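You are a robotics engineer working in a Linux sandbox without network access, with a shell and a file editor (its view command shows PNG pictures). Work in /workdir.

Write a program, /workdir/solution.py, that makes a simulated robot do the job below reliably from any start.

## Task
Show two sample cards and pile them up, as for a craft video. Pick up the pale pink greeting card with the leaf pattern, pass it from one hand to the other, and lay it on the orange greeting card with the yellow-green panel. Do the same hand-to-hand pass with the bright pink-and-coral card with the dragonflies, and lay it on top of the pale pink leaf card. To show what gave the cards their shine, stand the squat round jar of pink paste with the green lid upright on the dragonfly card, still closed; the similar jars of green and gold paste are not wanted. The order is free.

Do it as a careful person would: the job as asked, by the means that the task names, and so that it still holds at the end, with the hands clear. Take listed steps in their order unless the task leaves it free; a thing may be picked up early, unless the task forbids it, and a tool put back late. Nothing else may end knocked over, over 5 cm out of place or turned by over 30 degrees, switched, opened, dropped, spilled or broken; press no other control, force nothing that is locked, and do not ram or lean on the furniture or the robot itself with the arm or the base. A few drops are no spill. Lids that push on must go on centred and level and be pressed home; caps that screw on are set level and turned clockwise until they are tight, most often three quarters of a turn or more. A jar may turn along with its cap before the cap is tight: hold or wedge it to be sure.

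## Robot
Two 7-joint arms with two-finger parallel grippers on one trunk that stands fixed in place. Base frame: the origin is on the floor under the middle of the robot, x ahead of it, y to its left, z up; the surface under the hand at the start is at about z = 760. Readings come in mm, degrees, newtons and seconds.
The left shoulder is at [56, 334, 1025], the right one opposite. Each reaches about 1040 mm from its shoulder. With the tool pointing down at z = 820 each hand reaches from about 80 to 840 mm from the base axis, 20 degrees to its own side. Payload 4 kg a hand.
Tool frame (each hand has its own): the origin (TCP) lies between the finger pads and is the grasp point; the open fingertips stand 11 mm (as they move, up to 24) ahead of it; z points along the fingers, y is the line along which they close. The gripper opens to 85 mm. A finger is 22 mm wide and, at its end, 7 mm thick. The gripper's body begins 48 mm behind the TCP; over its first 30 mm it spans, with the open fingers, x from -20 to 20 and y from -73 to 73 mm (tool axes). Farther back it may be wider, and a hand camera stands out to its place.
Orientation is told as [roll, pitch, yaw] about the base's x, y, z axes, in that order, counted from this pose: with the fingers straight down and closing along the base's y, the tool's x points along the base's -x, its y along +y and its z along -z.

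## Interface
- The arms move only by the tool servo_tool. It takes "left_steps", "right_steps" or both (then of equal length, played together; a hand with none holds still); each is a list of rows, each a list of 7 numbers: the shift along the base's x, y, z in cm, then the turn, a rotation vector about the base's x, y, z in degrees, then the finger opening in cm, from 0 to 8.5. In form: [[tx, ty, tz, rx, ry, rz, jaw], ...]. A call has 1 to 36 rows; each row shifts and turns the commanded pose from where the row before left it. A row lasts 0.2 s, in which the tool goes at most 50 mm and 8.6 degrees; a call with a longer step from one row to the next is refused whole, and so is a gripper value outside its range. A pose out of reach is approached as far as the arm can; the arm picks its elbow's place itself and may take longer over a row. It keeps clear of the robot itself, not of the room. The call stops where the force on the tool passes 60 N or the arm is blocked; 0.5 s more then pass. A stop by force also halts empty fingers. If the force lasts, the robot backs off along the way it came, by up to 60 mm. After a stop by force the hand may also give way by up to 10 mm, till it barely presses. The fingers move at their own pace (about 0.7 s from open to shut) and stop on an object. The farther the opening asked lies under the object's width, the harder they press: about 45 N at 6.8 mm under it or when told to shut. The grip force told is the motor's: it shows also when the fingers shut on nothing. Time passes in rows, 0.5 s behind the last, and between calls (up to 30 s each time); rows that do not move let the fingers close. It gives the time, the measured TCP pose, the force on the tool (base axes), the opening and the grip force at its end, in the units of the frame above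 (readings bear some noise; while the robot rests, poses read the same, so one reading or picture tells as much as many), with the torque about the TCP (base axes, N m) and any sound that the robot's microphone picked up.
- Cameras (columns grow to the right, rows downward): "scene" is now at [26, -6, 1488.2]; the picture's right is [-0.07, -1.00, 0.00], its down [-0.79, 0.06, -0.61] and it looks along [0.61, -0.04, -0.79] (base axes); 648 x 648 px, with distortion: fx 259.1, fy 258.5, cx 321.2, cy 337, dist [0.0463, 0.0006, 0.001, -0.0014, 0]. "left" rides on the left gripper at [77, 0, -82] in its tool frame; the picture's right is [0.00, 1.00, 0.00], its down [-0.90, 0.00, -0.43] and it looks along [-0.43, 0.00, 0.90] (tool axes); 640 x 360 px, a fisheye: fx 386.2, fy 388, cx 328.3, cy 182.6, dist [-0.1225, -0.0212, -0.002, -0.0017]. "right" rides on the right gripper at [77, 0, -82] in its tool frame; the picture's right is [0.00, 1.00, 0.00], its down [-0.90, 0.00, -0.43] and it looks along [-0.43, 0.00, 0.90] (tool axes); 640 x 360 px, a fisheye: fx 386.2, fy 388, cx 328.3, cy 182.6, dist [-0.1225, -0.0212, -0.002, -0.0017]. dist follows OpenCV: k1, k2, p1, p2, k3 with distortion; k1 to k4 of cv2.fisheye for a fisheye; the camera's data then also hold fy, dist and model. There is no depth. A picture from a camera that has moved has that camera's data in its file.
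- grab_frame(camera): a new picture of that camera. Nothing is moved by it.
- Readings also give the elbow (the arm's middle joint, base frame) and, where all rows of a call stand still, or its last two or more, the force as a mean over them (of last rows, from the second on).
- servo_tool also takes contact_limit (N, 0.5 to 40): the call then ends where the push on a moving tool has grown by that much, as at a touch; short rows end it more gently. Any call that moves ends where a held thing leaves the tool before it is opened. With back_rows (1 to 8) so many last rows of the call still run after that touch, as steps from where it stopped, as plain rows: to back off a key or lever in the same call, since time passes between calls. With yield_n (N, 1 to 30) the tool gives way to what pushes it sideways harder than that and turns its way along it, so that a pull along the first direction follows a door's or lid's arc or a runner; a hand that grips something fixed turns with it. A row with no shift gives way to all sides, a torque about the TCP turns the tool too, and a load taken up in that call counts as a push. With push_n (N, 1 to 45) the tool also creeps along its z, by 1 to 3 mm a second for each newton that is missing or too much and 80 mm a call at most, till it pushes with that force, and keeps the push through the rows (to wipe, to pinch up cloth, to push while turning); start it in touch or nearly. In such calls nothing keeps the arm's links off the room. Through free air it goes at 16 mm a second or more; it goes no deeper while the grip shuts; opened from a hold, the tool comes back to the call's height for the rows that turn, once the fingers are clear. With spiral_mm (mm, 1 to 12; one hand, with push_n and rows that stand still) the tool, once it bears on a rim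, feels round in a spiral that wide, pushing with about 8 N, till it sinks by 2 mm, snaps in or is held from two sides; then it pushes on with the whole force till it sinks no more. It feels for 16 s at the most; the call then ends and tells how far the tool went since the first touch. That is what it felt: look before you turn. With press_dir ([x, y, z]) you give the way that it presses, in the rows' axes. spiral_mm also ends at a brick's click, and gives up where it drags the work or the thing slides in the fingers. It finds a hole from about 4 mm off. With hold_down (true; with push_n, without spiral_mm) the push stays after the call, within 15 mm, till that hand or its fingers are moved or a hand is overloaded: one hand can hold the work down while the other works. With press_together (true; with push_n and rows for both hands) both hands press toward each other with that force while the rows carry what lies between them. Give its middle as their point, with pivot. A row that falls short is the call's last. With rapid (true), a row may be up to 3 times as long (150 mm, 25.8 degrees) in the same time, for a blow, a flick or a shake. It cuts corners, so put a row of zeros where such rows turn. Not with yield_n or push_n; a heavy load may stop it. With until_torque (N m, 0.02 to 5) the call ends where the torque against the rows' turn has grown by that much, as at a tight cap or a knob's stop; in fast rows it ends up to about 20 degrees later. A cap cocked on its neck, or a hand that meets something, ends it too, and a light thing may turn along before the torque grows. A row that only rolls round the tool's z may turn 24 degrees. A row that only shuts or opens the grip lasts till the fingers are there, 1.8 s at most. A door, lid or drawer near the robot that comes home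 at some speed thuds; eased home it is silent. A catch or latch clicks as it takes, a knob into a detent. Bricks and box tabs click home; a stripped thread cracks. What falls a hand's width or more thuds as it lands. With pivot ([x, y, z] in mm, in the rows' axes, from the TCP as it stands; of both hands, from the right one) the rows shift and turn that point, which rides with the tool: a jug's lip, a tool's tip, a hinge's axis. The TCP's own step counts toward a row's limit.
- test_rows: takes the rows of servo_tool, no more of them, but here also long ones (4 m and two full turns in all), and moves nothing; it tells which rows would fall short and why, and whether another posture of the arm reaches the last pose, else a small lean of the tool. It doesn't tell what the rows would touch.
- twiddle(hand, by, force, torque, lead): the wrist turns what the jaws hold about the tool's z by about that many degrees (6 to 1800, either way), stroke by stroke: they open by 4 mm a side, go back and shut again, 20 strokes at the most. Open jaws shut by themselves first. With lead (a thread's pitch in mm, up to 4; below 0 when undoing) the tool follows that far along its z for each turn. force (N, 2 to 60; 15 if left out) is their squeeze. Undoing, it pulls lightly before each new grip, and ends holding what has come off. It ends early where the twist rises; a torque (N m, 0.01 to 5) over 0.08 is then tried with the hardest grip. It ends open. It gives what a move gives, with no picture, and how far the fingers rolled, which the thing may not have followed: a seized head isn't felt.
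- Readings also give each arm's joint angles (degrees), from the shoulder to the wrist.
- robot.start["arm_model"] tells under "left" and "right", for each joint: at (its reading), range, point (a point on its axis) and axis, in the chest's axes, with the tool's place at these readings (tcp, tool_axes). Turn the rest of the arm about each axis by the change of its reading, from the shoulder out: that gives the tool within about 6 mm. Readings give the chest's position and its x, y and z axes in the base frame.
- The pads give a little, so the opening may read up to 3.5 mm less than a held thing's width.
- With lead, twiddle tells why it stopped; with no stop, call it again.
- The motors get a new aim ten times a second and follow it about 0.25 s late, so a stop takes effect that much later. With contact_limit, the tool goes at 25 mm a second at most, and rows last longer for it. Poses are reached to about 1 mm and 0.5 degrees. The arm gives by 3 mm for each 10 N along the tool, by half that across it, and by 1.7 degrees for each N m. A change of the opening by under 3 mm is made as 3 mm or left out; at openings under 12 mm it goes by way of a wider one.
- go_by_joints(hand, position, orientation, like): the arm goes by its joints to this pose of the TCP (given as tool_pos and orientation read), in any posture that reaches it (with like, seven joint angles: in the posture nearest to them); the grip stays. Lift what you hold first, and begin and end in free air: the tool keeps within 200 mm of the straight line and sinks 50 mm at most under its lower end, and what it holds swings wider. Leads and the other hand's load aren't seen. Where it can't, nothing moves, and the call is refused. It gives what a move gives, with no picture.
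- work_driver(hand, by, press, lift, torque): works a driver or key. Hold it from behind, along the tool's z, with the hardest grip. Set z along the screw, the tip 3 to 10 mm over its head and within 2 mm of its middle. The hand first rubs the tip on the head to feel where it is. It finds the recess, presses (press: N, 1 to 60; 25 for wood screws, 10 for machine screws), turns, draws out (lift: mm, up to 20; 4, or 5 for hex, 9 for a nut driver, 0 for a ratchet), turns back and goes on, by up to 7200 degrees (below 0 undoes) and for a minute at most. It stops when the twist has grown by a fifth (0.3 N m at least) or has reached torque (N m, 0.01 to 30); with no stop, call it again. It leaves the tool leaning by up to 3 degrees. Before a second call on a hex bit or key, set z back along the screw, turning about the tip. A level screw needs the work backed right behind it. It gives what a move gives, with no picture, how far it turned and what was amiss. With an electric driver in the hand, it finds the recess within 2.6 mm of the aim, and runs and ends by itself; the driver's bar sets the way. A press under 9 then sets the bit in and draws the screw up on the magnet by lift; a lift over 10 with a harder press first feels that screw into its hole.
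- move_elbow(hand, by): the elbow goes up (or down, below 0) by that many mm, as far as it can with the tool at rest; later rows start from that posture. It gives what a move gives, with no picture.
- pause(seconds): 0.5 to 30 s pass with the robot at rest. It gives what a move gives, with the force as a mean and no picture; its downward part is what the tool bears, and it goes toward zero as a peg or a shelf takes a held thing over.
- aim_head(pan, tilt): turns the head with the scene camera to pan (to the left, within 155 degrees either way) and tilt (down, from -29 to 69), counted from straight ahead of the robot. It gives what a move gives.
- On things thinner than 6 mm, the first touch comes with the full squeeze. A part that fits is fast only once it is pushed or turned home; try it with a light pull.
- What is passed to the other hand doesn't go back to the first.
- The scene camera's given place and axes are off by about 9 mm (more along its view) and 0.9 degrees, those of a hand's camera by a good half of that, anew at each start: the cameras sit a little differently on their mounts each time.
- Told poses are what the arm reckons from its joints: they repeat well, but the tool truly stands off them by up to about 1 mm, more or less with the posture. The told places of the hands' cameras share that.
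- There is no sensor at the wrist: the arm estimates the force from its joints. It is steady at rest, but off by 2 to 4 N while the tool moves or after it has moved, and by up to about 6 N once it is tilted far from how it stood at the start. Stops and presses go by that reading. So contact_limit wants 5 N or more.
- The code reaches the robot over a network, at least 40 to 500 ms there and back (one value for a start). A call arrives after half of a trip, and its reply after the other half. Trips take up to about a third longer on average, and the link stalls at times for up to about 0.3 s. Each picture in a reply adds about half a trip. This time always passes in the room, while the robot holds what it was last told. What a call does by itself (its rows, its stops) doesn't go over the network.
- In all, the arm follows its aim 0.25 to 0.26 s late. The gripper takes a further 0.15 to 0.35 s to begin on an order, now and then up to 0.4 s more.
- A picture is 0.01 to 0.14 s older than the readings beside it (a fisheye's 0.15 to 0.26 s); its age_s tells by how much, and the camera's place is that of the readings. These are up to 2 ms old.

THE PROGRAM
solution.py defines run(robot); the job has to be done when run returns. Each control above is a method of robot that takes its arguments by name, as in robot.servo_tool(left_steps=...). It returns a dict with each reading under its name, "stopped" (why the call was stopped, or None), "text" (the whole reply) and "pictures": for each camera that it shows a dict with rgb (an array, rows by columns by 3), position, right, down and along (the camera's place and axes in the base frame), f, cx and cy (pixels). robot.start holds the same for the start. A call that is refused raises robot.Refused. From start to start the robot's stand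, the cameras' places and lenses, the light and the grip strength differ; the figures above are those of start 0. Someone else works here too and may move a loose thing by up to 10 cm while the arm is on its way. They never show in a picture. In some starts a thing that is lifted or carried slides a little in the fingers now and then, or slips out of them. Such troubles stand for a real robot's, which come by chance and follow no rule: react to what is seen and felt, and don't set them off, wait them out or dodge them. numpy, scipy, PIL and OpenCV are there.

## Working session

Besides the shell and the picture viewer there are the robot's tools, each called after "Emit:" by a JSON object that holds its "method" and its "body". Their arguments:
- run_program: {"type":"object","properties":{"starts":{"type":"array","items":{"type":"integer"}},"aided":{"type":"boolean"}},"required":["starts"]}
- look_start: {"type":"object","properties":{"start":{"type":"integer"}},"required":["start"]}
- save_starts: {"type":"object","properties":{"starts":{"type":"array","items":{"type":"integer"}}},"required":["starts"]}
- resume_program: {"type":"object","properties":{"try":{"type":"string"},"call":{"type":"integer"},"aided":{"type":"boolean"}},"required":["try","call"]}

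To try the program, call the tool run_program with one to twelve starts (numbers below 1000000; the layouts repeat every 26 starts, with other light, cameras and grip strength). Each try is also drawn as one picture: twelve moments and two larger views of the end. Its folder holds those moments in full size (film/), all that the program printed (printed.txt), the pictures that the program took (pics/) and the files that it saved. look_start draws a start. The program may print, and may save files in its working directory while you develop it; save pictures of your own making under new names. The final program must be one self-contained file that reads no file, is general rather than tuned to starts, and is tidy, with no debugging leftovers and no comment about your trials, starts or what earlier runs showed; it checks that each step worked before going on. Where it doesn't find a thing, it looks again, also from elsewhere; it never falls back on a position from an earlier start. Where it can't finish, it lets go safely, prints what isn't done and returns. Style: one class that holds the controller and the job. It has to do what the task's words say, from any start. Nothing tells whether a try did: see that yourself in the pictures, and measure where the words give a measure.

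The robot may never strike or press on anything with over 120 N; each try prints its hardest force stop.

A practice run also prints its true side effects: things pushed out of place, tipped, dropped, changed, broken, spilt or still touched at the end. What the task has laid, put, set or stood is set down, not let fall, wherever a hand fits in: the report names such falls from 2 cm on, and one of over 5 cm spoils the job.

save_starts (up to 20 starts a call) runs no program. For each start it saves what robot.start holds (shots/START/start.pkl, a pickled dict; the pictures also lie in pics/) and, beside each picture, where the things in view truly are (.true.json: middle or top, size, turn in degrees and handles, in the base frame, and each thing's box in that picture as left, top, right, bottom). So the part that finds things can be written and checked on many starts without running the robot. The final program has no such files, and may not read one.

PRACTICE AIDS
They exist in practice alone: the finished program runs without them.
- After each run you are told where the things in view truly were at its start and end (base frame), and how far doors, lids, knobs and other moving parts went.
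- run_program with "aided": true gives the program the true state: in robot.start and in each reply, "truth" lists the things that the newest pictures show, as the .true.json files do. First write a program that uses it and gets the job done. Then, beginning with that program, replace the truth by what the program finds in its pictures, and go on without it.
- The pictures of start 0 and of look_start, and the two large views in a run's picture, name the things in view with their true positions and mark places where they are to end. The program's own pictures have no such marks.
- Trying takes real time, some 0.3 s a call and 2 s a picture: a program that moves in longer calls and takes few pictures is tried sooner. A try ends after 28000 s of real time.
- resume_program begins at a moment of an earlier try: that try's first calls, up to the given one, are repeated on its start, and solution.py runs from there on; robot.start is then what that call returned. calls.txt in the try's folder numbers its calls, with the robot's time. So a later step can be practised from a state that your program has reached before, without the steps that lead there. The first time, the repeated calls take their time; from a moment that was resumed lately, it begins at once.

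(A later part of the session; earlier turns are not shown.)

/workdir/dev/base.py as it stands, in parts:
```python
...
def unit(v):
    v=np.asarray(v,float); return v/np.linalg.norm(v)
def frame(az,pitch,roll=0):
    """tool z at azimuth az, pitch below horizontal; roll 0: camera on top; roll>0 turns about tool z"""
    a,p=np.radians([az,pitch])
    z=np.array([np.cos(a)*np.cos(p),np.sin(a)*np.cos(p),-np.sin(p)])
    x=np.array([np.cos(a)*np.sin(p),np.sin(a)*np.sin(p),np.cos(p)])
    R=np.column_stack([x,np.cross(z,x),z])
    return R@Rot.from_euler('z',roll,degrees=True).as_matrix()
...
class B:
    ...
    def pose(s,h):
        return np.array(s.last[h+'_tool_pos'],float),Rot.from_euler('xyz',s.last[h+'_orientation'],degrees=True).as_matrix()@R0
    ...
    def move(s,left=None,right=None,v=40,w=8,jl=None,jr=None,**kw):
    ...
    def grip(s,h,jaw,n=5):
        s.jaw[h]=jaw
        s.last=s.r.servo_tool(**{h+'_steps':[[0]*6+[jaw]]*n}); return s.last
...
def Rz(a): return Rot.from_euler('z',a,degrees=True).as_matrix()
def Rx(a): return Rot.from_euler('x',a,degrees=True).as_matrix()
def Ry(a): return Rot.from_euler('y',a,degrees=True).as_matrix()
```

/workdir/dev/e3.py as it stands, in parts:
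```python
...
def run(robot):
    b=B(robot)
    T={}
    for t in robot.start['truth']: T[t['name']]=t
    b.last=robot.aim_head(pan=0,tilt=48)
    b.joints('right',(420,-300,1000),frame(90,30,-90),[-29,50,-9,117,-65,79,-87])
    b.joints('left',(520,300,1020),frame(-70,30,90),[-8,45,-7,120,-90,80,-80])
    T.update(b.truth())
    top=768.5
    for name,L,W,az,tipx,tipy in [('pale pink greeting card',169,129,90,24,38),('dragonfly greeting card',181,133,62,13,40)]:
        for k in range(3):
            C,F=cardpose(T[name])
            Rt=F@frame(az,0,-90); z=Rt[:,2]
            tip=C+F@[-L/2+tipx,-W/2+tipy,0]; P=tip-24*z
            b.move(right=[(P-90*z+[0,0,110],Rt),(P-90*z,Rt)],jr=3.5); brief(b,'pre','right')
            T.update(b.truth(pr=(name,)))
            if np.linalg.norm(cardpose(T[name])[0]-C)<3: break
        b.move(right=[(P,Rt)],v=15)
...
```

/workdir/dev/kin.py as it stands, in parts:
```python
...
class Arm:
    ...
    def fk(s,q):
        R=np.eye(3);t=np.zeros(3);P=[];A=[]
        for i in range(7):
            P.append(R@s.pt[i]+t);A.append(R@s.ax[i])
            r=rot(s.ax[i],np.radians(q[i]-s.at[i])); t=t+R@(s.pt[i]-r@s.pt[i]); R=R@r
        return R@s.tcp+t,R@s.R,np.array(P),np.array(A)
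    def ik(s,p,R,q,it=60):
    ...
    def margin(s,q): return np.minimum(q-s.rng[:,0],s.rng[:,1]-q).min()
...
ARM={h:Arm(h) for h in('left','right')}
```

```bash
cd /workdir; echo START2; grep -v "front\|jar" runs/006_start2/printed.txt | sed -n '4,40p' | sed 's/greeting card//; s/None//g' | cut -c1-170; echo START1;  grep -v "front\|  T" runs/006_start1/printed.txt | sed -n '10,14p' | cut -c1-170; ls runs/006_start2/pics/*right.png | xargs -n1 basename | tr '\n' ' '
```

```text
START2
pre 32.3  right [389.7, -240.9, 858.4] [90.2, 0.0, 0.3] F [-2.6, -1.3, 1.0] gap 34.8 0.1 q [-30, 70, 5, 110, -58, 95, -88]
      T pale pink  [450.0, -100.0, 857.0] -90.0 0  [857.0, 858.0]
shut 36.2  right [389.6, -150.5, 858.0] [90.0, 0.1, -0.2] F [-2.6, -1.0, 1.1] gap 2.4 39.8 q [-22, 70, 0, 118, -69, 87, -83]
H 39.5  right [534.5, -44.1, 979.3] [89.8, 0.3, -5.0] F [-1.6, -1.0, -0.8] gap 2.4 40.0 q [-8, 54, -8, 106, -89, 84, -111]
      T pale pink  [599.0, 1.0, 979.0] -95.0 0  [978.0, 980.0]
both 44.8  left [571.0, 66.0, 979.9] [-90.0, -0.1, 17.0] F [-1.1, 5.3, -3.2] gap 2.4 39.9 q [3, 53, 10, 112, -105, 94, -108]
      T pale pink  [599.0, 0.0, 979.0] -95.0 0  [978.0, 980.0]
      T orange  [727.0, 62.0, 767.0] -111.0 0  [766.0, 768.0]
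      T dragonfly  [483.0, 133.0, 847.0] -90.0 0  [847.0, 848.0]
goal [723.54872514  69.75169026 768.        ]
over 51.7  left [706.8, 118.4, 892.2] [-57.1, -12.3, -2.6] F [0.1, 4.1, -1.8] gap 2.4 39.8 q [7, 62, 25, 65, -81, 85, -131]
down 53.3  left [706.2, 118.3, 847.2] [-57.6, -13.1, -2.5] F [-2.0, 5.2, 4.5] gap 2.4 39.6 q [6, 66, 25, 66, -84, 83, -126]
      T pale pink  [718.0, 54.0, 810.0] -114.0 34  [774.0, 847.0]
      T orange  [727.0, 62.0, 767.0] -111.0 0  [766.0, 768.0]
      T dragonfly  [483.0, 133.0, 847.0] -90.0 0  [847.0, 848.0]
low 57.4  left [710.9, 130.5, 804.8] [-56.9, -12.6, -2.6] F [-0.5, 4.4, -0.9] gap 28.4 0.2 q [5, 70, 24, 63, -84, 82, -125]
      T pale pink  [713.0, 56.0, 783.0] -103.0 9  [767.0, 798.0]
      T orange  [727.0, 62.0, 767.0] -111.0 0  [766.0, 767.0]
      T dragonfly  [483.0, 133.0, 847.0] -90.0 0  [847.0, 848.0]
out 59.5  left [720.7, 158.7, 804.5] [-56.8, -12.6, -2.7] F [-1.3, 3.7, -2.9] gap 28.4 0.1 q [2, 72, 26, 59, -83, 85, -126]
      T pale pink  [711.0, 55.0, 770.0] -102.0 1  [768.0, 772.0]
      T orange  [727.0, 62.0, 767.0] -111.0 0  [766.0, 768.0]
      T dragonfly  [483.0, 133.0, 847.0] -90.0 0  [847.0, 848.0]
      T pale pink  [711.0, 55.0, 770.0] -102.0 1  [768.0, 772.0]
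      T orange  [727.0, 62.0, 767.0] -111.0 0  [766.0, 768.0]
      T dragonfly  [483.0, 133.0, 847.0] -90.0 0  [847.0, 848.0]
pre 65.5  right [429.0, -70.5, 973.5] [82.6, -0.1, -25.3] F [-0.9, -1.1, -2.0] gap 35.2 0.0 q [-27, 51, -31, 145, -117, 65, -69]
      T dragonfly  [483.0, 133.0, 847.0] -90.0 0  [847.0, 848.0]
shut 71.9  right [393.7, 85.7, 848.4] [90.0, 0.0, -27.8] F [0.5, -1.0, -0.3] gap 2.8 39.6 q [-14, 111, -57, 134, -139, 66, -7]
H 75.6  right [507.5, -39.5, 979.3] [90.3, -0.3, -33.0] F [0.7, -1.0, -1.0] gap 2.8 39.9 q [-40, 89, -74, 136, -155, 42, -18]
      T dragonfly  [601.0, 5.0, 979.0] -112.0 0  [978.0, 980.0]
both 81.3  left [593.8, 77.5, 979.9] [-90.0, -0.1, 0.1] F [-1.1, 5.6, -2.2] gap 2.8 40.2 q [-6, 59, 1, 87, -85, 94, -124]
      T pale pink  [711.0, 55.0, 770.0] -102.0 1  [768.0, 772.0]
      T orange  [727.0, 62.0, 767.0] -111.0 0  [766.0, 768.0]
      T dragonfly  [601.0, 5.0, 979.0] -112.0 0  [979.0, 980.0]
goal [718.66397848  73.76905881 768.        ]
over 89.0  left [702.2, 123.2, 897.9] [-56.8, -12.5, -2.9] F [-0.9, 4.1, -0.8] gap 2.8 39.6 q [2, 60, 15, 66, -73, 80, -132]
START1
pre 66.4 None right [427.7, -101.3, 973.6] [82.3, -0.2, -25.2] F [0.9, 1.9, 1.2] gap 35.1 0.1 q [-17, 45, -7, 145, -105, 80, -79]
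shut 74.9 None right [419.9, -60.1, 934.1] [84.9, -0.1, -25.7] F [1.4, 1.3, 1.1] gap 0.0 25.8 q [-49, 102, -77, 145, -176, 33, 13]
H 75.8 None right [419.3, -51.0, 936.1] [85.6, -0.3, -25.7] F [1.6, 0.0, 3.5] gap 0.0 26.0 q [-47, 103, -77, 145, -174, 35, 13]
both 81.4 None left [449.0, 147.2, 979.8] [-89.9, -0.4, 21.8] F [-0.5, -2.1, -2.3] gap 0.0 25.7 q [-16, 50, 7, 136, -91, 96, -84]
goal [718.66397848  23.76905881 768.        ]
000_right.png 023_right.png 027_right.png 029_right.png 050_right.png 054_right.png 056_right.png 059_right.png 078_right.png 
```

```bash
cd /workdir; cat > dev/k3.py <<'E'
import sys; sys.path.insert(0,'/workdir/dev')
from k2 import *
def family(h,p,R,flip):
    A=ARM[h]; out=[]
    for q1 in range(-70,71,10):
        q0=np.array([q1,60,q1*0.5,100,-80,80,-110.])
        if flip: q0[4]+=180;q0[5]*=-1;q0[6]+=180
        q,ok=A.ik(np.array(p,float),R,q0)
        if ok and (q[5]<0)==flip: out.append(q)
    return out
def best(h,p,R,tag):
    A=ARM[h]; s=tag.ljust(22)
    for flip in (False,True):
        f=[q for q in family(h,p,R,flip) if A.fk(q)[2][3][2]>950]
        if f:
            q=max(f,key=A.margin); s+=f' | {q.round().astype(int)} m{A.margin(q):.0f}'
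        else: s+=' | none'
    print(s)
if __name__=='__main__':
  for lay,o in (('A',np.array([50,50,0])),('C',np.array([0,-50,0]))):
    O=np.array([727,62,804])+o; Ro=Rz(-21)
    for d in (0,20):
      for t in (40,50):
        best('right',O+Ro@[-15,-75,0],Ro@Rx(-t)@frame(90-d,0,-90),f'{lay} R lay d{d} t{t}')
    for t in (35,50): best('left',O+Ro@[-25,75,0],Ro@Rx(t)@frame(-68,0,90),f'{lay} L lay t{t}')
    best('left',np.array([400,183,848])+o,frame(-73,0,90),lay+' L pick')
    best('left',np.array([380,250,848])+o,frame(-73,0,90),lay+' L pre')
    best('right',np.array([390,-150,858])+o,frame(90,0,-90),lay+' R pick')
  best('right',(580,-65,980),frame(90,0,-90),'R recv'); best('left',(510,50,980),frame(-73,0,90),'L give')
  best('left',(575,65,980),frame(-68,0,90),'L recv');best('right',(540,-50,980),frame(90,0,-90),'R give')
E
python3 dev/k3.py
```

```text
A R lay d0 t40         | [  25   65   23   69  -91   53 -157] m18 | [ 16  64   2  68 105 -41  21] m62
A R lay d0 t50         | [  35   68   44   62  -90   62 -173] m2 | [ 30  65  29  62 102 -54   6] m60
A R lay d20 t40        | [  33   59   18   87 -127   32 -123] m48 | [ 11  61 -21  86  25 -14 109] m59
A R lay d20 t50        | [  26   56    2   81  -93   11 -146] m29 | [ 26  56   2  81  87 -11  34] m64
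A L lay t35            | [  -6   81   17   31  -74   87 -142] m29 | [ -6  82  17  31 106 -87  38] m29
A L lay t50            | [   1   72   22   45  -69   77 -135] m40 | [ -2  71  13  44 119 -73  43] m42
A L pick               | [-52  76 -24 115 -62  65 -93] m30 | [-52  76 -24 115 118 -65  87] m30
A L pre                | [-59  74 -21 111 -53  72 -99] m34 | [-59  74 -21 111 127 -72  81] m34
A R pick               | [-34  76 -30 111 -63  62 -99] m34 | [-34  76 -30 111 117 -62  81] m34
C R lay d0 t40         | [  16   58   17   86  -90   55 -140] m35 | [ -5  59 -19  85 115 -32  33] m60
C R lay d0 t50         | [  30   60   39   82  -89   63 -154] m21 | [ 16  55  12  81 109 -46  22] m64
C R lay d20 t40        | [  14   53    1  104 -134   35  -96] m41 | [ -3  57 -25 103  28 -23 116] m42
C R lay d20 t50        | [  16   50   -2  100 -126   18 -103] m45 | [  5  52 -19  99  25 -10 114] m46
C L lay t35            | [   2   71   10   57  -74   74 -131] m43 | [ -5  71  -7  56 121 -66  45] m51
C L lay t50            | [  13   65   25   64  -77   69 -129] m46 | [  5  64   6  63 119 -59  46] m56
C L pick               | [-47  83 -29 130 -79  53 -68] m15 | [-47  83 -29 130 101 -53 112] m15
C L pre                | [-56  79 -23 128 -64  58 -78] m17 | [-56  79 -23 128 116 -58 102] m17
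C R pick               | [ -47   74  -25  113  -49   68 -101] m32 | [-47  74 -25 113 131 -68  79] m32
R recv                 | [ -25   65  -35   89  -65   68 -128] m47 | [-25  65 -35  89 115 -68  52] m49
L give                 | [-32  62 -43 122 -97  53 -89] m23 | [-32  62 -43 122  83 -53  91] m23
L recv                 | [-32  62 -42 115 -99  52 -93] m30 | [-32  62 -42 114  82 -52  86] m31
R give                 | [ -26   63  -36   98  -69   65 -121] m47 | [-26  63 -36  98 111 -65  59] m47
```

```bash
cd /workdir; cat > dev/e4.py <<'E'
LOG=open('log.txt','w'); SHOTS=[]
def log(*a): print(*a,file=LOG,flush=True)
def brief(b,tag,h):
    L=b.last; log(tag,L['time_s'],L['stopped'],h,L[h+'_tool_pos'],L[h+'_orientation'],'F',L[h+'_ft_force'],'gap',L[h+'_finger_gap'],L[h+'_grasp_force'],'q',np.round(L[h+'_joint angles']).astype(int).tolist(),[v for k,v in L.items() if 'reach' in k or 'sound' in k])
def lowest(R,gap):
    c=np.array([[x,y*(gap/2+7.5),24] for x in(-11,11) for y in(-1,1)])@R.T
    return c[np.argmin(c[:,2])]
def look(t,d,az,el,rho=0):
    F=frame(az,el,rho); R=F@Ry(25.5); return np.array(t,float)-d*F[:,2]-R@[77,0,-82],R
PALE,DRAG,ORA,JAR='pale pink greeting card','dragonfly greeting card','orange greeting card','pink mousse jar'
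def run(robot):
    b=B(robot); T={}
    def snap(cam,tag):
        r=robot.grab_frame(camera=cam); seen={}
        for t in r['truth']:
            seen.setdefault(t['name'],t)
        T.update(seen)
        SHOTS.append(dict(tag=tag,cam=cam,truth=r['truth'],known=dict(T),read={k:v for k,v in b.last.items() if k not in('pictures','truth','text')}))
        pickle.dump(SHOTS,open('shots.pkl','wb'))
        log('   ',tag,cam,*[f"{n[:4]}{seen[n]['centre']}{seen[n]['yaw']}/{seen[n]['tilt']}" for n in(PALE,DRAG,ORA,JAR) if n in seen])
    def cardpose(n): t=T[n]; return np.array(t['centre'],float)+[0,0,1.0],Rz(t['yaw']+90)
    def inhand(n,h):
        t=T[n]; p,R=b.pose(h); nrm=R[:,1]*np.sign(R[2,1]); a=np.radians(t['yaw']+180); v=np.array([np.cos(a),np.sin(a),0]); v[2]=-(v@nrm)/nrm[2]; v=unit(v)
        F=np.column_stack([np.cross(v,nrm),v,nrm]); rel=R.T@(np.array(t['centre'])-p); rel[1]=0
        return rel,R.T@F
    for t in robot.start['truth']: T[t['name']]=t
    b.last=robot.aim_head(pan=0,tilt=48); snap('scene','first')
    P,D,O=[cardpose(n)[0] for n in(PALE,DRAG,ORA)]
    b.move(right=[look(P+[0,-20,0],270,0,64.5,180)],left=[look(D+[0,20,0],270,0,64.5,180)]); snap('right','cal1'); snap('left','cal1'); brief(b,'cal1','right'); brief(b,'cal1','left')
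    b.move(right=[look(P,260,90,80)],left=[look(D,260,-90,80)]); snap('right','cal2'); snap('left','cal2'); brief(b,'cal2','right'); brief(b,'cal2','left')
    b.move(right=[look(P+[40,40,0],340,75,45,-60)],left=[look(D+[40,-40,0],340,-75,45,60)]); snap('right','cal3'); snap('left','cal3'); brief(b,'cal3','right'); brief(b,'cal3','left')
    b.move(left=[look(O+[50,-40,0],320,-40,62)]); snap('left','cal4'); brief(b,'cal4','left')
    b.move(left=[((600,330,1000),frame(-75,25,60))],right=[look(O+[50,-40,0],320,45,62)]); snap('right','cal4'); brief(b,'cal4','right')
    b.move(right=[((560,-300,1000),frame(80,25,-60))]); snap('scene','clear')
    top=768.5
    for name,L,W,g,t,s,az,tipx,tipy,d,tu,tilt in [(PALE,169,129,'right','left',1,90,24,38,22,-25,35),(DRAG,181,133,'left','right',-1,73,13,38,10,-15,45)]:
        mv=lambda h,way,jaw=None,**k: b.move(**{h:way,'jl' if h=='left' else 'jr':jaw},**k)
        for k in range(3):
            C,F=cardpose(name)
            Rt=F@frame(s*az,0,-90*s); z=Rt[:,2]
            tip=C+F@[-L/2+tipx,s*(-W/2+tipy),0]; P=tip-24*z
            mv(g,[(P-100*z+[30,0,90],Rt),(P-100*z,Rt)],3.5); brief(b,'pre',g)
            snap('scene','pre')
            if np.linalg.norm(cardpose(name)[0]-C)<3: break
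        mv(g,[(P,Rt)],v=15)
        b.grip(g,0,3); brief(b,'shut',g); snap('scene','shut')
        rel,relR=inhand(name,g)
        H=np.array([610,0,980.]); FH=Rz(-5)
        Rr=FH@relR.T; mv(g,[(P+[0,0,40],Rt),(P+[60,0,110],Rt),(H-Rr@rel,Rr)],v=25); brief(b,'H',g)
        mv(t,[look(H,300,-85*s,40,50*s)],3.5); brief(b,'obs',t); snap(t,'H'); snap('scene','H')
        if b.last[g+'_finger_gap']<1: print('lost',name); return
        H,FH=cardpose(name); H[2]=980
        Rl=FH@frame(-s*(90-d),0,90*s); z=Rl[:,2]; tip=H+FH@[tu,s*(W/2-28),0]; P=tip-24*z
        mv(t,[(P-80*z,Rl)]); snap('scene','H2')
        mv(t,[(P,Rl)],v=15); b.grip(t,0,3); brief(b,'both',t); snap('scene','both')
        b.grip(g,3.5,3); p,R=b.pose(g); mv(g,[(p-80*R[:,2],R),look(H,300,85*s,40,-50*s)],v=30); brief(b,'obs',g); snap(g,'passed'); snap('scene','passed')
        if b.last[t+'_finger_gap']<1: print('lost',name); return
        rel,relR=inhand(name,t)
        O,Ro=cardpose(ORA if top<769 else PALE)
        goal=O+Ro@([-8,6,0] if top<769 else [-4,2,0]); log('goal',goal)
        def toolat(tl,lift,off=0):
            Fc=Ro@Rx(s*tl); edge=goal+Ro@[0,-s*W/2+off,0]; edge[2]=top+lift
            c=edge+Fc@[0,s*W/2,1]; R=Fc@relR.T; return c-R@rel,R
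        mv(t,[toolat(15,130,20),toolat(tilt,70,20)],v=30); brief(b,'over',t)
        mv(g,[look(O+[0,0,60],300,60*s,55,0)]); brief(b,'obs',g); snap(g,'over'); snap('scene','over')
        if b.last[t+'_finger_gap']<1: print('lost',name); return
        rel,relR=inhand(name,t); log('rel',rel.round(1))
        O,Ro=cardpose(ORA if top<769 else PALE)
        goal=O+Ro@([-8,6,0] if top<769 else [-4,2,0]); log('goal',goal)
        mv(t,[toolat(tilt,18,20)],v=15); snap(g,'near'); rel,relR=inhand(name,t); log('rel',rel.round(1))
        mv(t,[toolat(tilt,2)],v=8); brief(b,'down',t); snap(g,'down')
        b.grip(t,2.8,3)
        p,R=b.pose(t); zend=top+3-lowest(R,28)[2]
        end=p+Ro@[0,s*(14 if tilt<40 else 26),0]; end[2]=zend
        mv(t,[(p+(end-p)*[0.65,0.65,0.5],R),(end,R)],v=6); brief(b,'low',t); snap(g,'low')
        p,R=b.pose(t)
        mv(t,[(p+Ro@[0,s*25,0 if s>0 else 4],R)],v=5); brief(b,'out',t)
        mv(t,[(p+Ro@[0,s*35,70],R),((600,s*300,1000),frame(-75*s,25,60*s))]); snap(g,'laid'); snap('scene','laid')
        mv(g,[((560,-s*300,1000),frame(80*s,25,-60*s))])
        top+=2.9
    b.move(left=[((650,280,1020),frame(-60,45,0))],jl=8.5); brief(b,'j0','left')
    for k in range(3):
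        J=np.array(T[JAR]['centre'],float); J[2]=801
        R=frame(-10,48,0)
        b.move(left=[(J-130*R[:,2]+[0,0,20],R)]); brief(b,'jobs','left'); snap('left','jobs')
        b.move(left=[(J-50*R[:,2]+[0,0,10],R)]); brief(b,'jpre','left'); snap('left','jpre')
        if np.linalg.norm((J-T[JAR]['centre'])[:2])<3: break
    b.move(left=[(J,R)],v=8,contact_limit=8); brief(b,'jin','left'); snap('left','jin')
    b.grip('left',5.5,3); brief(b,'jshut','left'); snap('left','jshut')
    D=cardpose(DRAG)[0]; D[2]=801+top-766+12
    b.move(left=[(J+[0,0,20],R),(J+[-10,100,20],R),(D,R)],v=15); brief(b,'jover','left'); snap('left','jover')
    b.move(left=[(D-[0,0,16],R)],v=3,contact_limit=6); brief(b,'jdown','left')
    b.grip('left',8.5,3); p,R=b.pose('left')
    b.move(left=[(p-60*R[:,2]+[0,0,20],R),look(D,300,-30,62)],v=25)
    snap('left','end'); snap('scene','end')
E
cat dev/base.py dev/e4.py > solution.py; df -h /workdir | tail -1
```

```text
/dev/vda        252G  1.6G   80G   2% /
```

Emit:
{"method": "run_program", "body": {"starts": [0,1,2,4], "aided": true}}

```text
start 0: the program ran to its end; ended at 146 s after 101 calls; force stops 0; side effects: none; picture: runs/007_start0/film.png
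truly, at the start (base frame, mm): pale pink greeting card middle [500.0, -50.0, 857.0], turned -90.0 degrees; orange greeting card middle [777.0, 112.0, 767.0], turned -111.0 degrees; dragonfly greeting card middle [533.0, 182.0, 847.0], turned -90.0 degrees; pale pink greeting card front middle [500.0, -50.0, 859.0], turned to -0.0 degrees (shut 0.0, open 178.0); gift box middle [530.0, -50.0, 808.0], turned -90.0 degrees; dragonfly greeting card front middle [533.0, 182.0, 849.0], turned to -0.0 degrees (shut 0.0, open 178.0); yellow blending tool middle [660.0, -155.0, 796.0], turned -90.0 degrees; wooden card rack middle [530.0, 200.0, 803.0], turned -90.0 degrees; wooden stamp middle [635.0, -255.0, 772.0], turned -82.0 degrees; coral dye pad lid middle [706.0, -44.0, 778.0], turned -66.0 degrees; pink blending tool middle [730.0, -155.0, 796.0], turned -90.0 degrees; pink dye pad lid middle [689.0, -7.0, 778.0], turned -66.0 degrees; coral dye ink pad middle [706.0, -44.0, 773.0], turned -66.0 degrees; pink dye ink pad middle [689.0, -7.0, 773.0], turned -66.0 degrees; wooden stamp middle [700.0, -240.0, 772.0], turned -96.0 degrees; white blending tool middle [800.0, -152.0, 796.0], turned -90.0 degrees
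truly, at the end (base frame, mm): dragonfly greeting card middle [771.0, 131.0, 772.0], turned -112.0 degrees; pink mousse jar middle [772.0, 131.0, 792.0], turned -88.0 degrees; pink mousse lid middle [772.0, 131.0, 808.0], turned -88.0 degrees; orange card flap middle [735.0, 125.0, 768.0], turned to -0.0 degrees (shut 0.0, open 178.0); wooden card rack middle [530.0, 200.0, 803.0], turned -90.0 degrees; dragonfly greeting card front middle [771.0, 131.0, 773.0], turned to -0.0 degrees (shut 0.0, open 178.0); wooden stamp middle [635.0, -255.0, 772.0], turned -82.0 degrees; pale pink greeting card front middle [770.0, 114.0, 771.0], turned to -0.0 degrees (shut 0.0, open 178.0); glass craft mat middle [795.0, 197.0, 763.0], turned -90.0 degrees; wooden stamp middle [700.0, -240.0, 772.0], turned -96.0 degrees; yellow blending tool middle [660.0, -155.0, 796.0], turned -90.0 degrees; cream card panel middle [695.0, -385.0, 760.0], turned -87.0 degrees; pink dye pad lid middle [689.0, -7.0, 778.0], turned -66.0 degrees; pink dye ink pad middle [689.0, -7.0, 773.0], turned -66.0 degrees; pink blending tool middle [730.0, -155.0, 796.0], turned -90.0 degrees; yellow pigment pad lid middle [819.0, -18.0, 815.0], turned -119.0 degrees
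truly, parts that move: pale pink greeting card front turns from 0 (shut) to 178 (open) degrees: -0 at the start, -0 to -0 on the way, -0 at the end; dragonfly greeting card front turns from 0 (shut) to 178 (open) degrees: -0 at the start, -0 to -0 on the way, -0 at the end; orange card flap turns from 0 (shut) to 178 (open) degrees: -0 at the start, -0 to -0 on the way, -0 at the end; leaf folder flap turns from 0 (shut) to 178 (open) degrees: -0 at the start, -0 to -0 on the way, -0 at the end; flower folder flap turns from 0 (shut) to 178 (open) degrees: -0 at the start, -0 to -0 on the way, -0 at the end; punch lever turns from 0 (shut) to 15 (open) degrees: -0 at the start, -0 to -0 on the way, -0 at the end

start 1: the program ran to its end; ended at 143 s after 101 calls; force stops 0; side effects: none; picture: runs/007_start1/film.png
truly, at the start (base frame, mm): pale pink greeting card middle [450.0, -150.0, 857.0], turned -90.0 degrees; orange greeting card middle [727.0, 12.0, 767.0], turned -111.0 degrees; dragonfly greeting card middle [483.0, 82.0, 847.0], turned -90.0 degrees; pink mousse jar middle [857.0, -109.0, 784.0], turned -88.0 degrees; pale pink greeting card front middle [450.0, -150.0, 859.0], turned to -0.0 degrees (shut 0.0, open 178.0); dragonfly greeting card front middle [483.0, 82.0, 849.0], turned to -0.0 degrees (shut 0.0, open 178.0); wooden card rack middle [480.0, 100.0, 803.0], turned -90.0 degrees; gift box middle [480.0, -150.0, 808.0], turned -90.0 degrees; yellow blending tool middle [610.0, -255.0, 796.0], turned -90.0 degrees; pink dye pad lid middle [639.0, -107.0, 778.0], turned -66.0 degrees; coral dye pad lid middle [656.0, -144.0, 778.0], turned -66.0 degrees; pink dye ink pad middle [639.0, -107.0, 773.0],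 turned -66.0 degrees; wooden stamp middle [585.0, -355.0, 772.0], turned -82.0 degrees; pink blending tool middle [680.0, -255.0, 796.0], turned -90.0 degrees; wooden stamp middle [650.0, -340.0, 772.0], turned -96.0 degrees; orange card flap middle [685.0, 25.0, 768.0], turned to -0.0 degrees (shut 0.0, open 178.0)
truly, at the end (base frame, mm): orange greeting card middle [727.0, 12.0, 767.0], turned -111.0 degrees; dragonfly greeting card middle [724.0, 36.0, 772.0], turned -111.0 degrees; pink mousse jar middle [725.0, 35.0, 792.0], turned -88.0 degrees; pink mousse lid middle [725.0, 35.0, 808.0], turned -88.0 degrees; yellow blending tool middle [610.0, -255.0, 796.0], turned -90.0 degrees; pink blending tool middle [680.0, -255.0, 796.0], turned -90.0 degrees; orange card flap middle [685.0, 25.0, 768.0], turned to -0.0 degrees (shut 0.0, open 178.0); wooden card rack middle [480.0, 100.0, 803.0], turned -90.0 degrees; wooden stamp middle [585.0, -355.0, 772.0], turned -82.0 degrees; dragonfly greeting card front middle [724.0, 36.0, 773.0], turned to -0.0 degrees (shut 0.0, open 178.0); wooden stamp middle [650.0, -340.0, 772.0], turned -96.0 degrees; pale pink greeting card front middle [722.0, 18.0, 771.0], turned to -0.0 degrees (shut 0.0, open 178.0); glass craft mat middle [745.0, 97.0, 763.0], turned -90.0 degrees; white blending tool middle [750.0, -252.0, 796.0], turned -90.0 degrees; coral dye pad lid middle [656.0, -144.0, 778.0], turned -66.0 degrees; punch lever middle [799.0, -340.0, 807.0], turned to -0.0 degrees (shut 0.0, open 15.0)
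truly, parts that move: pale pink greeting card front turns from 0 (shut) to 178 (open) degrees: -0 at the start, -0 to -0 on the way, -0 at the end; dragonfly greeting card front turns from 0 (shut) to 178 (open) degrees: -0 at the start, -0 to -0 on the way, -0 at the end; orange card flap turns from 0 (shut) to 178 (open) degrees: -0 at the start, -0 to -0 on the way, -0 at the end; leaf folder flap turns from 0 (shut) to 178 (open) degrees: -0 at the start, -0 to -0 on the way, -0 at the end; flower folder flap turns from 0 (shut) to 178 (open) degrees: -0 at the start, -0 to -0 on the way, -0 at the end; punch lever turns from 0 (shut) to 15 (open) degrees: -0 at the start, -0 to -0 on the way, -0 at the end

start 2: the program ran to its end; ended at 135 s after 101 calls; force stops 0; side effects: none; picture: runs/007_start2/film.png
truly, at the start (base frame, mm): pale pink greeting card middle [450.0, -100.0, 857.0], turned -90.0 degrees; orange greeting card middle [727.0, 62.0, 767.0], turned -111.0 degrees; dragonfly greeting card middle [483.0, 133.0, 847.0], turned -90.0 degrees; pink mousse jar middle [857.0, -59.0, 784.0], turned -88.0 degrees; pale pink greeting card front middle [450.0, -100.0, 859.0], turned to -0.0 degrees (shut 0.0, open 178.0); dragonfly greeting card front middle [483.0, 133.0, 849.0], turned to -0.0 degrees (shut 0.0, open 178.0); wooden card rack middle [480.0, 150.0, 803.0], turned -90.0 degrees; gift box middle [480.0, -100.0, 808.0], turned -90.0 degrees; yellow blending tool middle [610.0, -205.0, 796.0], turned -90.0 degrees; wooden stamp middle [585.0, -305.0, 772.0], turned -82.0 degrees; pink blending tool middle [680.0, -205.0, 796.0], turned -90.0 degrees; coral dye pad lid middle [656.0, -94.0, 778.0], turned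 -66.0 degrees; pink dye pad lid middle [639.0, -57.0, 778.0], turned -66.0 degrees; coral dye ink pad middle [656.0, -94.0, 773.0], turned -66.0 degrees; pink dye ink pad middle [639.0, -57.0, 773.0], turned -66.0 degrees; wooden stamp middle [650.0, -290.0, 772.0], turned -96.0 degrees
truly, at the end (base frame, mm): orange greeting card middle [727.0, 62.0, 767.0], turned -111.0 degrees; dragonfly greeting card middle [722.0, 85.0, 772.0], turned -112.0 degrees; pink mousse jar middle [723.0, 83.0, 792.0], turned -89.0 degrees; pink mousse lid middle [723.0, 83.0, 808.0], turned -89.0 degrees; wooden stamp middle [585.0, -305.0, 772.0], turned -82.0 degrees; yellow blending tool middle [610.0, -205.0, 796.0], turned -90.0 degrees; orange card flap middle [685.0, 75.0, 768.0], turned to -0.0 degrees (shut 0.0, open 178.0); wooden card rack middle [480.0, 150.0, 803.0], turned -90.0 degrees; wooden stamp middle [650.0, -290.0, 772.0], turned -96.0 degrees; dragonfly greeting card front middle [722.0, 85.0, 773.0], turned to -0.0 degrees (shut 0.0, open 178.0); pink blending tool middle [680.0, -205.0, 796.0], turned -90.0 degrees; pale pink greeting card front middle [721.0, 68.0, 771.0], turned to -0.0 degrees (shut 0.0, open 178.0); glass craft mat middle [745.0, 148.0, 763.0], turned -90.0 degrees; white blending tool middle [750.0, -202.0, 796.0], turned -90.0 degrees; punch lever middle [799.0, -290.0, 807.0], turned to -0.0 degrees (shut 0.0, open 15.0); cream card panel middle [645.0, -435.0, 760.0], turned -87.0 degrees
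truly, parts that move: pale pink greeting card front turns from 0 (shut) to 178 (open) degrees: -0 at the start, -0 to -0 on the way, -0 at the end; dragonfly greeting card front turns from 0 (shut) to 178 (open) degrees: -0 at the start, -0 to -0 on the way, -0 at the end; orange card flap turns from 0 (shut) to 178 (open) degrees: -0 at the start, -0 to -0 on the way, -0 at the end; leaf folder flap turns from 0 (shut) to 178 (open) degrees: -0 at the start, -0 to -0 on the way, -0 at the end; flower folder flap turns from 0 (shut) to 178 (open) degrees: -0 at the start, -0 to -0 on the way, -0 at the end; punch lever turns from 0 (shut) to 15 (open) degrees: -0 at the start, -0 to -0 on the way, -0 at the end

start 4: the program ran to its end; ended at 135 s after 101 calls; force stops 0; side effects: none; picture: runs/007_start4/film.png
truly, at the start (base frame, mm): pale pink greeting card middle [450.0, -150.0, 857.0], turned -90.0 degrees; orange greeting card middle [727.0, 12.0, 767.0], turned -111.0 degrees; dragonfly greeting card middle [483.0, 82.0, 847.0], turned -90.0 degrees; pink mousse jar middle [857.0, -109.0, 784.0], turned -88.0 degrees; dragonfly greeting card front middle [483.0, 82.0, 849.0], turned to -0.0 degrees (shut 0.0, open 178.0); pale pink greeting card front middle [450.0, -150.0, 859.0], turned to -0.0 degrees (shut 0.0, open 178.0); wooden card rack middle [480.0, 100.0, 803.0], turned -90.0 degrees; gift box middle [480.0, -150.0, 808.0], turned -90.0 degrees; yellow blending tool middle [610.0, -255.0, 796.0], turned -90.0 degrees; wooden stamp middle [585.0, -355.0, 772.0], turned -82.0 degrees; pink blending tool middle [680.0, -255.0, 796.0], turned -90.0 degrees; wooden stamp middle [650.0, -340.0, 772.0], turned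 -96.0 degrees; coral dye pad lid middle [656.0, -144.0, 778.0], turned -66.0 degrees; coral dye ink pad middle [656.0, -144.0, 773.0], turned -66.0 degrees; pink dye pad lid middle [639.0, -107.0, 778.0], turned -66.0 degrees; pink dye ink pad middle [639.0, -107.0, 773.0], turned -66.0 degrees
truly, at the end (base frame, mm): orange greeting card middle [727.0, 12.0, 767.0], turned -111.0 degrees; dragonfly greeting card middle [722.0, 36.0, 772.0], turned -112.0 degrees; pink mousse jar middle [723.0, 36.0, 792.0], turned -88.0 degrees; pink mousse lid middle [723.0, 36.0, 808.0], turned -88.0 degrees; yellow blending tool middle [610.0, -255.0, 796.0], turned -90.0 degrees; pink blending tool middle [680.0, -255.0, 796.0], turned -90.0 degrees; orange card flap middle [685.0, 25.0, 768.0], turned to -0.0 degrees (shut 0.0, open 178.0); wooden card rack middle [480.0, 100.0, 803.0], turned -90.0 degrees; wooden stamp middle [585.0, -355.0, 772.0], turned -82.0 degrees; wooden stamp middle [650.0, -340.0, 772.0], turned -96.0 degrees; dragonfly greeting card front middle [722.0, 36.0, 773.0], turned to -0.0 degrees (shut 0.0, open 178.0); pale pink greeting card front middle [720.0, 19.0, 771.0], turned to -0.0 degrees (shut 0.0, open 178.0); glass craft mat middle [745.0, 97.0, 763.0], turned -90.0 degrees; white blending tool middle [750.0, -252.0, 796.0], turned -90.0 degrees; coral dye pad lid middle [656.0, -144.0, 778.0], turned -66.0 degrees; punch lever middle [799.0, -340.0, 807.0], turned to -0.0 degrees (shut 0.0, open 15.0)
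truly, parts that move: dragonfly greeting card front turns from 0 (shut) to 178 (open) degrees: -0 at the start, -0 to -0 on the way, -0 at the end; pale pink greeting card front turns from 0 (shut) to 178 (open) degrees: -0 at the start, -0 to -0 on the way, -0 at the end; orange card flap turns from 0 (shut) to 178 (open) degrees: -0 at the start, -0 to -0 on the way, -0 at the end; leaf folder flap turns from 0 (shut) to 178 (open) degrees: -0 at the start, -0 to -0 on the way, -0 at the end; flower folder flap turns from 0 (shut) to 178 (open) degrees: -0 at the start, -0 to -0 on the way, -0 at the end; punch lever turns from 0 (shut) to 15 (open) degrees: -0 at the start, -0 to -0 on the way, -0 at the end
```

```bash
cd /workdir; grep -v "cal[1-3] \(right\|left\) [po]" runs/007_start2/log.txt | sed 's/None //; s/\.0\b//g; s/, /,/g; s/ \[\]//' | cut -c1-150 | awk 'NR>3'; for s in 0 1 4; do grep "^rel\|reach\|row" runs/007_start$s/log.txt | cut -c1-200| tr '\n' ' '; echo; done
```

```text
cal2 6 right [451,-160.9,1002.4] [-0.3,35.5,-90.2] F [-2.5,-0.3,-0.5] gap 85.2 0 q [-27,22,-34,104,-28,58,100]
cal2 6 left [483.7,193.5,993.3] [0,35.5,90.1] F [-1,1.9,0] gap 85.2 0.1 q [-22,24,-23,99,-30,62,106]
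cal3 8.6 right [472.5,-238.9,1010.4] [52.4,38.3,-15.7] F [-2.9,0.3,0.4] gap 85.2 0.1 q [-49,47,-48,92,-26,75,162]
cal3 8.6 left [506.3,270.6,1000] [-51.6,38.2,16.1] F [-1.3,3.3,-1.7] gap 85.2 0 q [-43,48,-36,83,-30,83,167]
    cal4 left pale[450,-100,857]-90/0 drag[483,133,847]-90/0 oran[727,62,767]-111/0 pink[857,-59,784]-88/0
cal4 12.1 left [677.1,105.6,939.5] [0,53.5,139.9] F [-1.6,3.7,-2.3] gap 85.2 0.1 q [-9,38,-26,107,-124,14,155]
    cal4 right pale[450,-100,857]-90/0 drag[483,133,847]-90/0 oran[727,62,767]-111/0 pink[857,-59,784]-88/0
cal4 15.6 right [684.5,-70,940.7] [-0.6,53.5,-135.4] F [1.7,-1.2,-2.5] gap 85.2 0 q [-27,58,-67,101,-75,-17,126]
    clear scene pale[450,-100,857]-90/0 drag[483,133,847]-90/0 oran[727,62,767]-111/0 pink[857,-59,784]-88/0
pre 22.6 right [389.4,-251.2,858.5] [90,-0.1,0.2] F [-3.3,-0.5,0.6] gap 34.8 0.1 q [-80,118,-85,107,31,63,176]
    pre scene pale[450,-100,857]-90/0 drag[483,133,847]-90/0 oran[727,62,767]-111/0 pink[857,-59,784]-88/0
shut 26.3 right [388.5,-150.9,858.2] [90,-0.1,-0.1] F [-0.8,-1.1,0.6] gap 2.4 39.8 q [-71,120,-82,116,37,45,171]
    shut scene pale[450,-100,857]-90/0 drag[483,133,847]-90/0 oran[727,62,767]-111/0 pink[857,-59,784]-88/0
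H 29.8 right [545.5,-44.3,979.5] [89.7,0.1,-5.3] F [-0.2,-1.6,-0.9] gap 2.4 39.6 q [-42,105,-96,103,32,28,159]
obs 32.1 left [622.3,163.4,1087.6] [-57.8,46.2,8.7] F [-0.5,2.5,-1.7] gap 35.6 0 q [-23,60,-43,47,-31,96,139]
    H left pale[611,0,978]-95/0 drag[483,133,847]-90/0 oran[727,62,767]-111/0 pink[857,-59,784]-88/0
    H scene pale[611,0,978]-95/0 drag[483,133,847]-90/0 oran[727,62,767]-111/0 pink[857,-59,784]-88/0
    H2 scene pale[611,0,978]-95/0 drag[483,133,847]-90/0 oran[727,62,767]-111/0 pink[857,-59,784]-88/0
both 38.7 left [582.2,60.4,979.7] [-90,-0.1,16.8] F [-1.3,5,-3.1] gap 2.4 39.6 q [-45,102,-91,107,32,12,158]
    both scene pale[611,0,979]-95/0 drag[483,133,847]-90/0 oran[727,62,767]-111/0 pink[857,-59,784]-88/0
obs 43.8 right [622.6,-164.2,1087.1] [57.9,46.2,-8.6] F [-3.8,-1.5,0.6] gap 35.2 0 q [-29,75,-89,46,10,92,119]
    passed right pale[611,0,980]-95/0 drag[483,133,847]-90/0 oran[727,62,767]-111/0 pink[857,-59,784]-88/0
    passed scene pale[611,0,980]-95/0 drag[483,133,847]-90/0 oran[727,62,767]-111/0 pink[857,-59,784]-88/0
goal [721.68156429  70.46842616 768.        ]
over 47.3 left [709.2,133.4,908.4] [-56.8,-12.4,-2.8] F [-1.6,4.1,-1.2] gap 2.4 39.5 q [-30,88,-94,61,40,63,170]
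obs 49.8 right [658.8,-57.8,966.3] [-0.3,60.7,-120] F [-0.7,-0.9,-1.1] gap 35.2 0.3 q [-31,58,-64,99,-6,7,68]
    over right pale[724,77,876]-111/35 drag[483,133,847]-90/0 oran[727,62,767]-111/0 pink[857,-59,784]-88/0
    over scene pale[724,77,876]-111/35 drag[483,133,847]-90/0 oran[727,62,767]-111/0 pink[857,-59,784]-88/0
rel [-10.    0.   66.3]
goal [721.68156429  70.46842616 768.        ]
    near right pale[724,78,825]-111/35 drag[483,133,847]-90/0 oran[727,62,767]-111/0 pink[857,-59,784]-88/0
rel [-10.4   0.   65.7]
down 53 left [702.3,114.3,841.2] [-57.3,-12.4,-2.7] F [-0.2,3.8,0.3] gap 2.4 39.7 q [-30,94,-92,64,43,57,172]
    down right pale[717,57,809]-111/35 drag[483,133,847]-90/0 oran[727,62,767]-111/0 pink[857,-59,784]-88/0
low 57.9 left [706.9,127.8,805.1] [-57.3,-12.4,-2.7] F [-1.2,4.6,-0.4] gap 28.4 0.1 q [-30,97,-91,62,43,58,176]
    low right pale[720,66,782]-110/12 drag[483,133,847]-90/0 oran[727,62,767]-111/0 pink[857,-59,784]-88/0
out 59.6 left [716.9,151.2,804.9] [-57.3,-12.4,-2.7] F [-1.1,3.6,-2.6] gap 28.4 0.1 q [-30,100,-98,58,50,64,176]
    laid right pale[721,67,770]-110/1 drag[483,133,847]-90/0 oran[727,62,767]-111/0 pink[857,-59,784]-88/0
    laid scene pale[721,67,770]-110/1 drag[483,133,847]-90/0 oran[727,62,767]-111/0 pink[857,-59,784]-88/0
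pre 68 left [369.1,280.6,847.2] [-90.7,-0.1,17.1] F [-0.7,4.7,-2.1] gap 35.2 0.2 q [-101,126,-82,119,42,56,168]
    pre scene pale[721,67,770]-110/1 drag[483,133,847]-90/0 oran[727,62,767]-111/0 pink[857,-59,784]-88/0
shut 72 left [398.4,184.1,848.4] [-89.7,0.1,16.8] F [-1.7,5.6,-2.2] gap 2.8 39.9 q [-87,126,-77,126,54,36,159]
    shut scene pale[721,67,770]-110/1 drag[483,132,847]-90/0 oran[727,62,767]-111/0 pink[857,-59,784]-88/0
H 75.9 left [530.6,59.6,979.4] [-89.6,-0.2,11.9] F [-0.1,4.6,-3] gap 2.8 39.8 q [-47,106,-95,112,49,19,142]
obs 77.5 right [623,-163.2,1087.4] [57.9,45.9,-8.6] F [-3,-0.8,0.8] gap 35.2 0.1 q [-29,76,-92,46,12,92,118]
    H right pale[721,67,770]-110/1 drag[610,0,979]-96/0 oran[727,62,767]-111/0 pink[857,-59,784]-88/0
    H scene pale[721,67,770]-110/1 drag[610,0,979]-96/0 oran[727,62,767]-111/0 pink[857,-59,784]-88/0
    H2 scene pale[721,67,770]-110/1 drag[610,0,979]-96/0 oran[727,62,767]-111/0 pink[857,-59,784]-88/0
both 83.7 right [584.7,-59.3,979.8] [89.9,0,-16.1] F [0,-0.3,-1.1] gap 2.8 39.3 q [-45,103,-93,106,38,15,153]
    both scene pale[721,67,770]-110/1 drag[610,0,979]-96/0 oran[727,62,767]-111/0 pink[857,-59,784]-88/0
obs 90 left [621.3,164.1,1084.9] [-57.6,46,8.7] F [-0.8,3.7,-1.9] gap 34.8 0.2 q [-29,78,-96,47,17,92,116]
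    passed left drag[610,0,978]-96/0 oran[727,62,767]-111/0 pink[857,-59,784]-88/0
    passed scene drag[610,0,978]-96/0 oran[727,62,767]-111/0 pink[857,-59,784]-88/0
goal [717.9252698   70.24746581 771.        ]
over 92.8 right [699.2,73.6,933.7] [45.5,-7,-27.2] F [-0.4,-2.4,-2.2] gap 2.8 39.9 q [4,51,-38,78,10,18,129]
obs 96.2 left [651,186.3,969.9] [-0.2,60.8,119.8] F [-0.6,3.6,-2.3] gap 34.8 0 q [-50,64,-73,100,10,19,63]
    over left drag[731,108,889]-109/45 oran[727,62,767]-111/0 pink[857,-59,784]-88/0
    over scene drag[731,108,889]-109/45 oran[727,62,767]-111/0 pink[857,-59,784]-88/0
rel [-7.2  0.  64. ]
goal [717.9252698   70.24746581 771.        ]
    near left drag[732,107,835]-110/45 oran[727,62,767]-111/0 pink[857,-59,784]-88/0
rel [-7.6  0.  63.8]
down 99.4 right [691.5,54.7,865.3] [45.7,-7.2,-27.6] F [1.2,0.1,-0.3] gap 2.8 39.8 q [1,56,-37,84,12,8,130]
    down left drag[724,89,821]-110/45 oran[727,62,767]-111/0 pink[857,-59,784]-88/0
low 104.3 right [682.5,31.4,807.3] [45.8,-7.5,-27.7] F [0,-0.7,-0.6] gap 27.6 0.3 q [-1,61,-37,89,16,0,131]
    low left drag[722,85,780]-112/9 oran[727,62,767]-111/0 pink[857,-59,784]-88/0
out 106.2 right [673.9,7.2,811.9] [45.8,-7.5,-27.6] F [0,-1.9,-2.6] gap 27.6 0.1 q [-5,60,-39,92,17,0,132]
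    laid left drag[722,85,772]-112/1 oran[727,62,767]-111/0 pink[857,-59,784]-88/0
    laid scene drag[722,85,772]-112/1 oran[727,62,767]-111/0 pink[857,-59,784]-88/0
j0 115.3 left [649.9,279.3,1019.5] [0.5,44.9,120.2] F [-0.8,3.6,-0.8] gap 85.2 0 q [-51,52,-72,84,14,48,54]
jobs 117.9 left [770.8,-44.4,918.5] [-0.2,41.9,169.8] F [0.2,2.5,-0.5] gap 85.2 0.1 q [42,52,17,66,8,26,-32]
    jobs left drag[722,85,772]-112/1 oran[727,62,767]-111/0 pink[857,-59,784]-88/0
jpre 119.3 left [825,-52.3,849.7] [-0.2,42.1,169.8] F [-0.5,1.9,-0.6] gap 85.2 0.1 q [37,63,15,53,7,26,-30]
    jpre left drag[722,85,772]-112/1 oran[727,62,767]-111/0 pink[857,-59,784]-88/0
jin 122.3 left [856.3,-58.9,799] [0.3,41.9,170.2] F [0.5,2.4,-0.6] gap 85.2 0.1 q [35,72,14,42,6,28,-30]
    jin left drag[722,85,772]-112/1 oran[727,62,767]-111/0 pink[857,-59,784]-88/0
jshut 124.2 left [856.2,-58.8,799] [0.2,41.9,170.1] F [0.3,2.8,-0.1] gap 68.8 40 q [35,72,14,42,6,28,-30]
    jshut left pale[721,67,770]-110/1 drag[722,85,772]-112/1 oran[727,62,767]-111/0 pink[857,-61,784]-89/0
jover 128.6 left [721.8,84.7,821.1] [0,41.9,170.3] F [-0.5,1.7,-2.3] gap 68.8 39.9 q [35,49,17,95,6,-4,-25]
    jover left drag[722,85,772]-112/1 oran[727,62,767]-111/0 pink[723,83,806]-89/0
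jdown 130.5 left [722.7,84.4,807.4] [0.1,42.3,169.8] F [-1.5,1.4,0.8] gap 68.8 39.8 q [35,51,17,95,6,-6,-25]
    end left drag[722,85,772]-112/1 oran[727,62,767]-111/0 pink[723,83,792]-89/1
    end scene drag[722,85,772]-112/1 oran[727,62,767]-111/0 pink[723,83,792]-89/1
over 48.8 None left [762.9, 198.7, 932.1] [-76.5, -5.2, 0.9] F [2.0, 0.6, 0.2] gap 2.5 44.4 q [-19, 102, -145, 28, 68, 93, 175] ['row 8 (row 8: joint 7 at its end (1 is at the shoulder); short by 5.0  rel [-9.6  0.  67. ] rel [-10.3   0.   67. ] rel [-8.3  0.  64.3] rel [-7.9  0.  64.2] 
rel [-9.2  0.  67.8] rel [-9.4  0.  67.2] rel [-8.4  0.  64.9] rel [-8.9  0.  64.8] jdown 138.1 stopped in row 6 (left hand): the force on the tool changed by as much as was asked; the commanded pose now lies on the row's line, as far along as the tool got left [724.2, 35.1, 810.2] [ 
rel [-8.9  0.  67.2] rel [-9.   0.  67.6] rel [-8.6  0.  62.9] rel [-9.   0.  62.5] jdown 130.4 stopped in row 6 (left hand): the force on the tool changed by as much as was asked; the commanded pose now lies on the row's line, as far along as the tool got left [722.6, 35.6, 809.0] [ 
```

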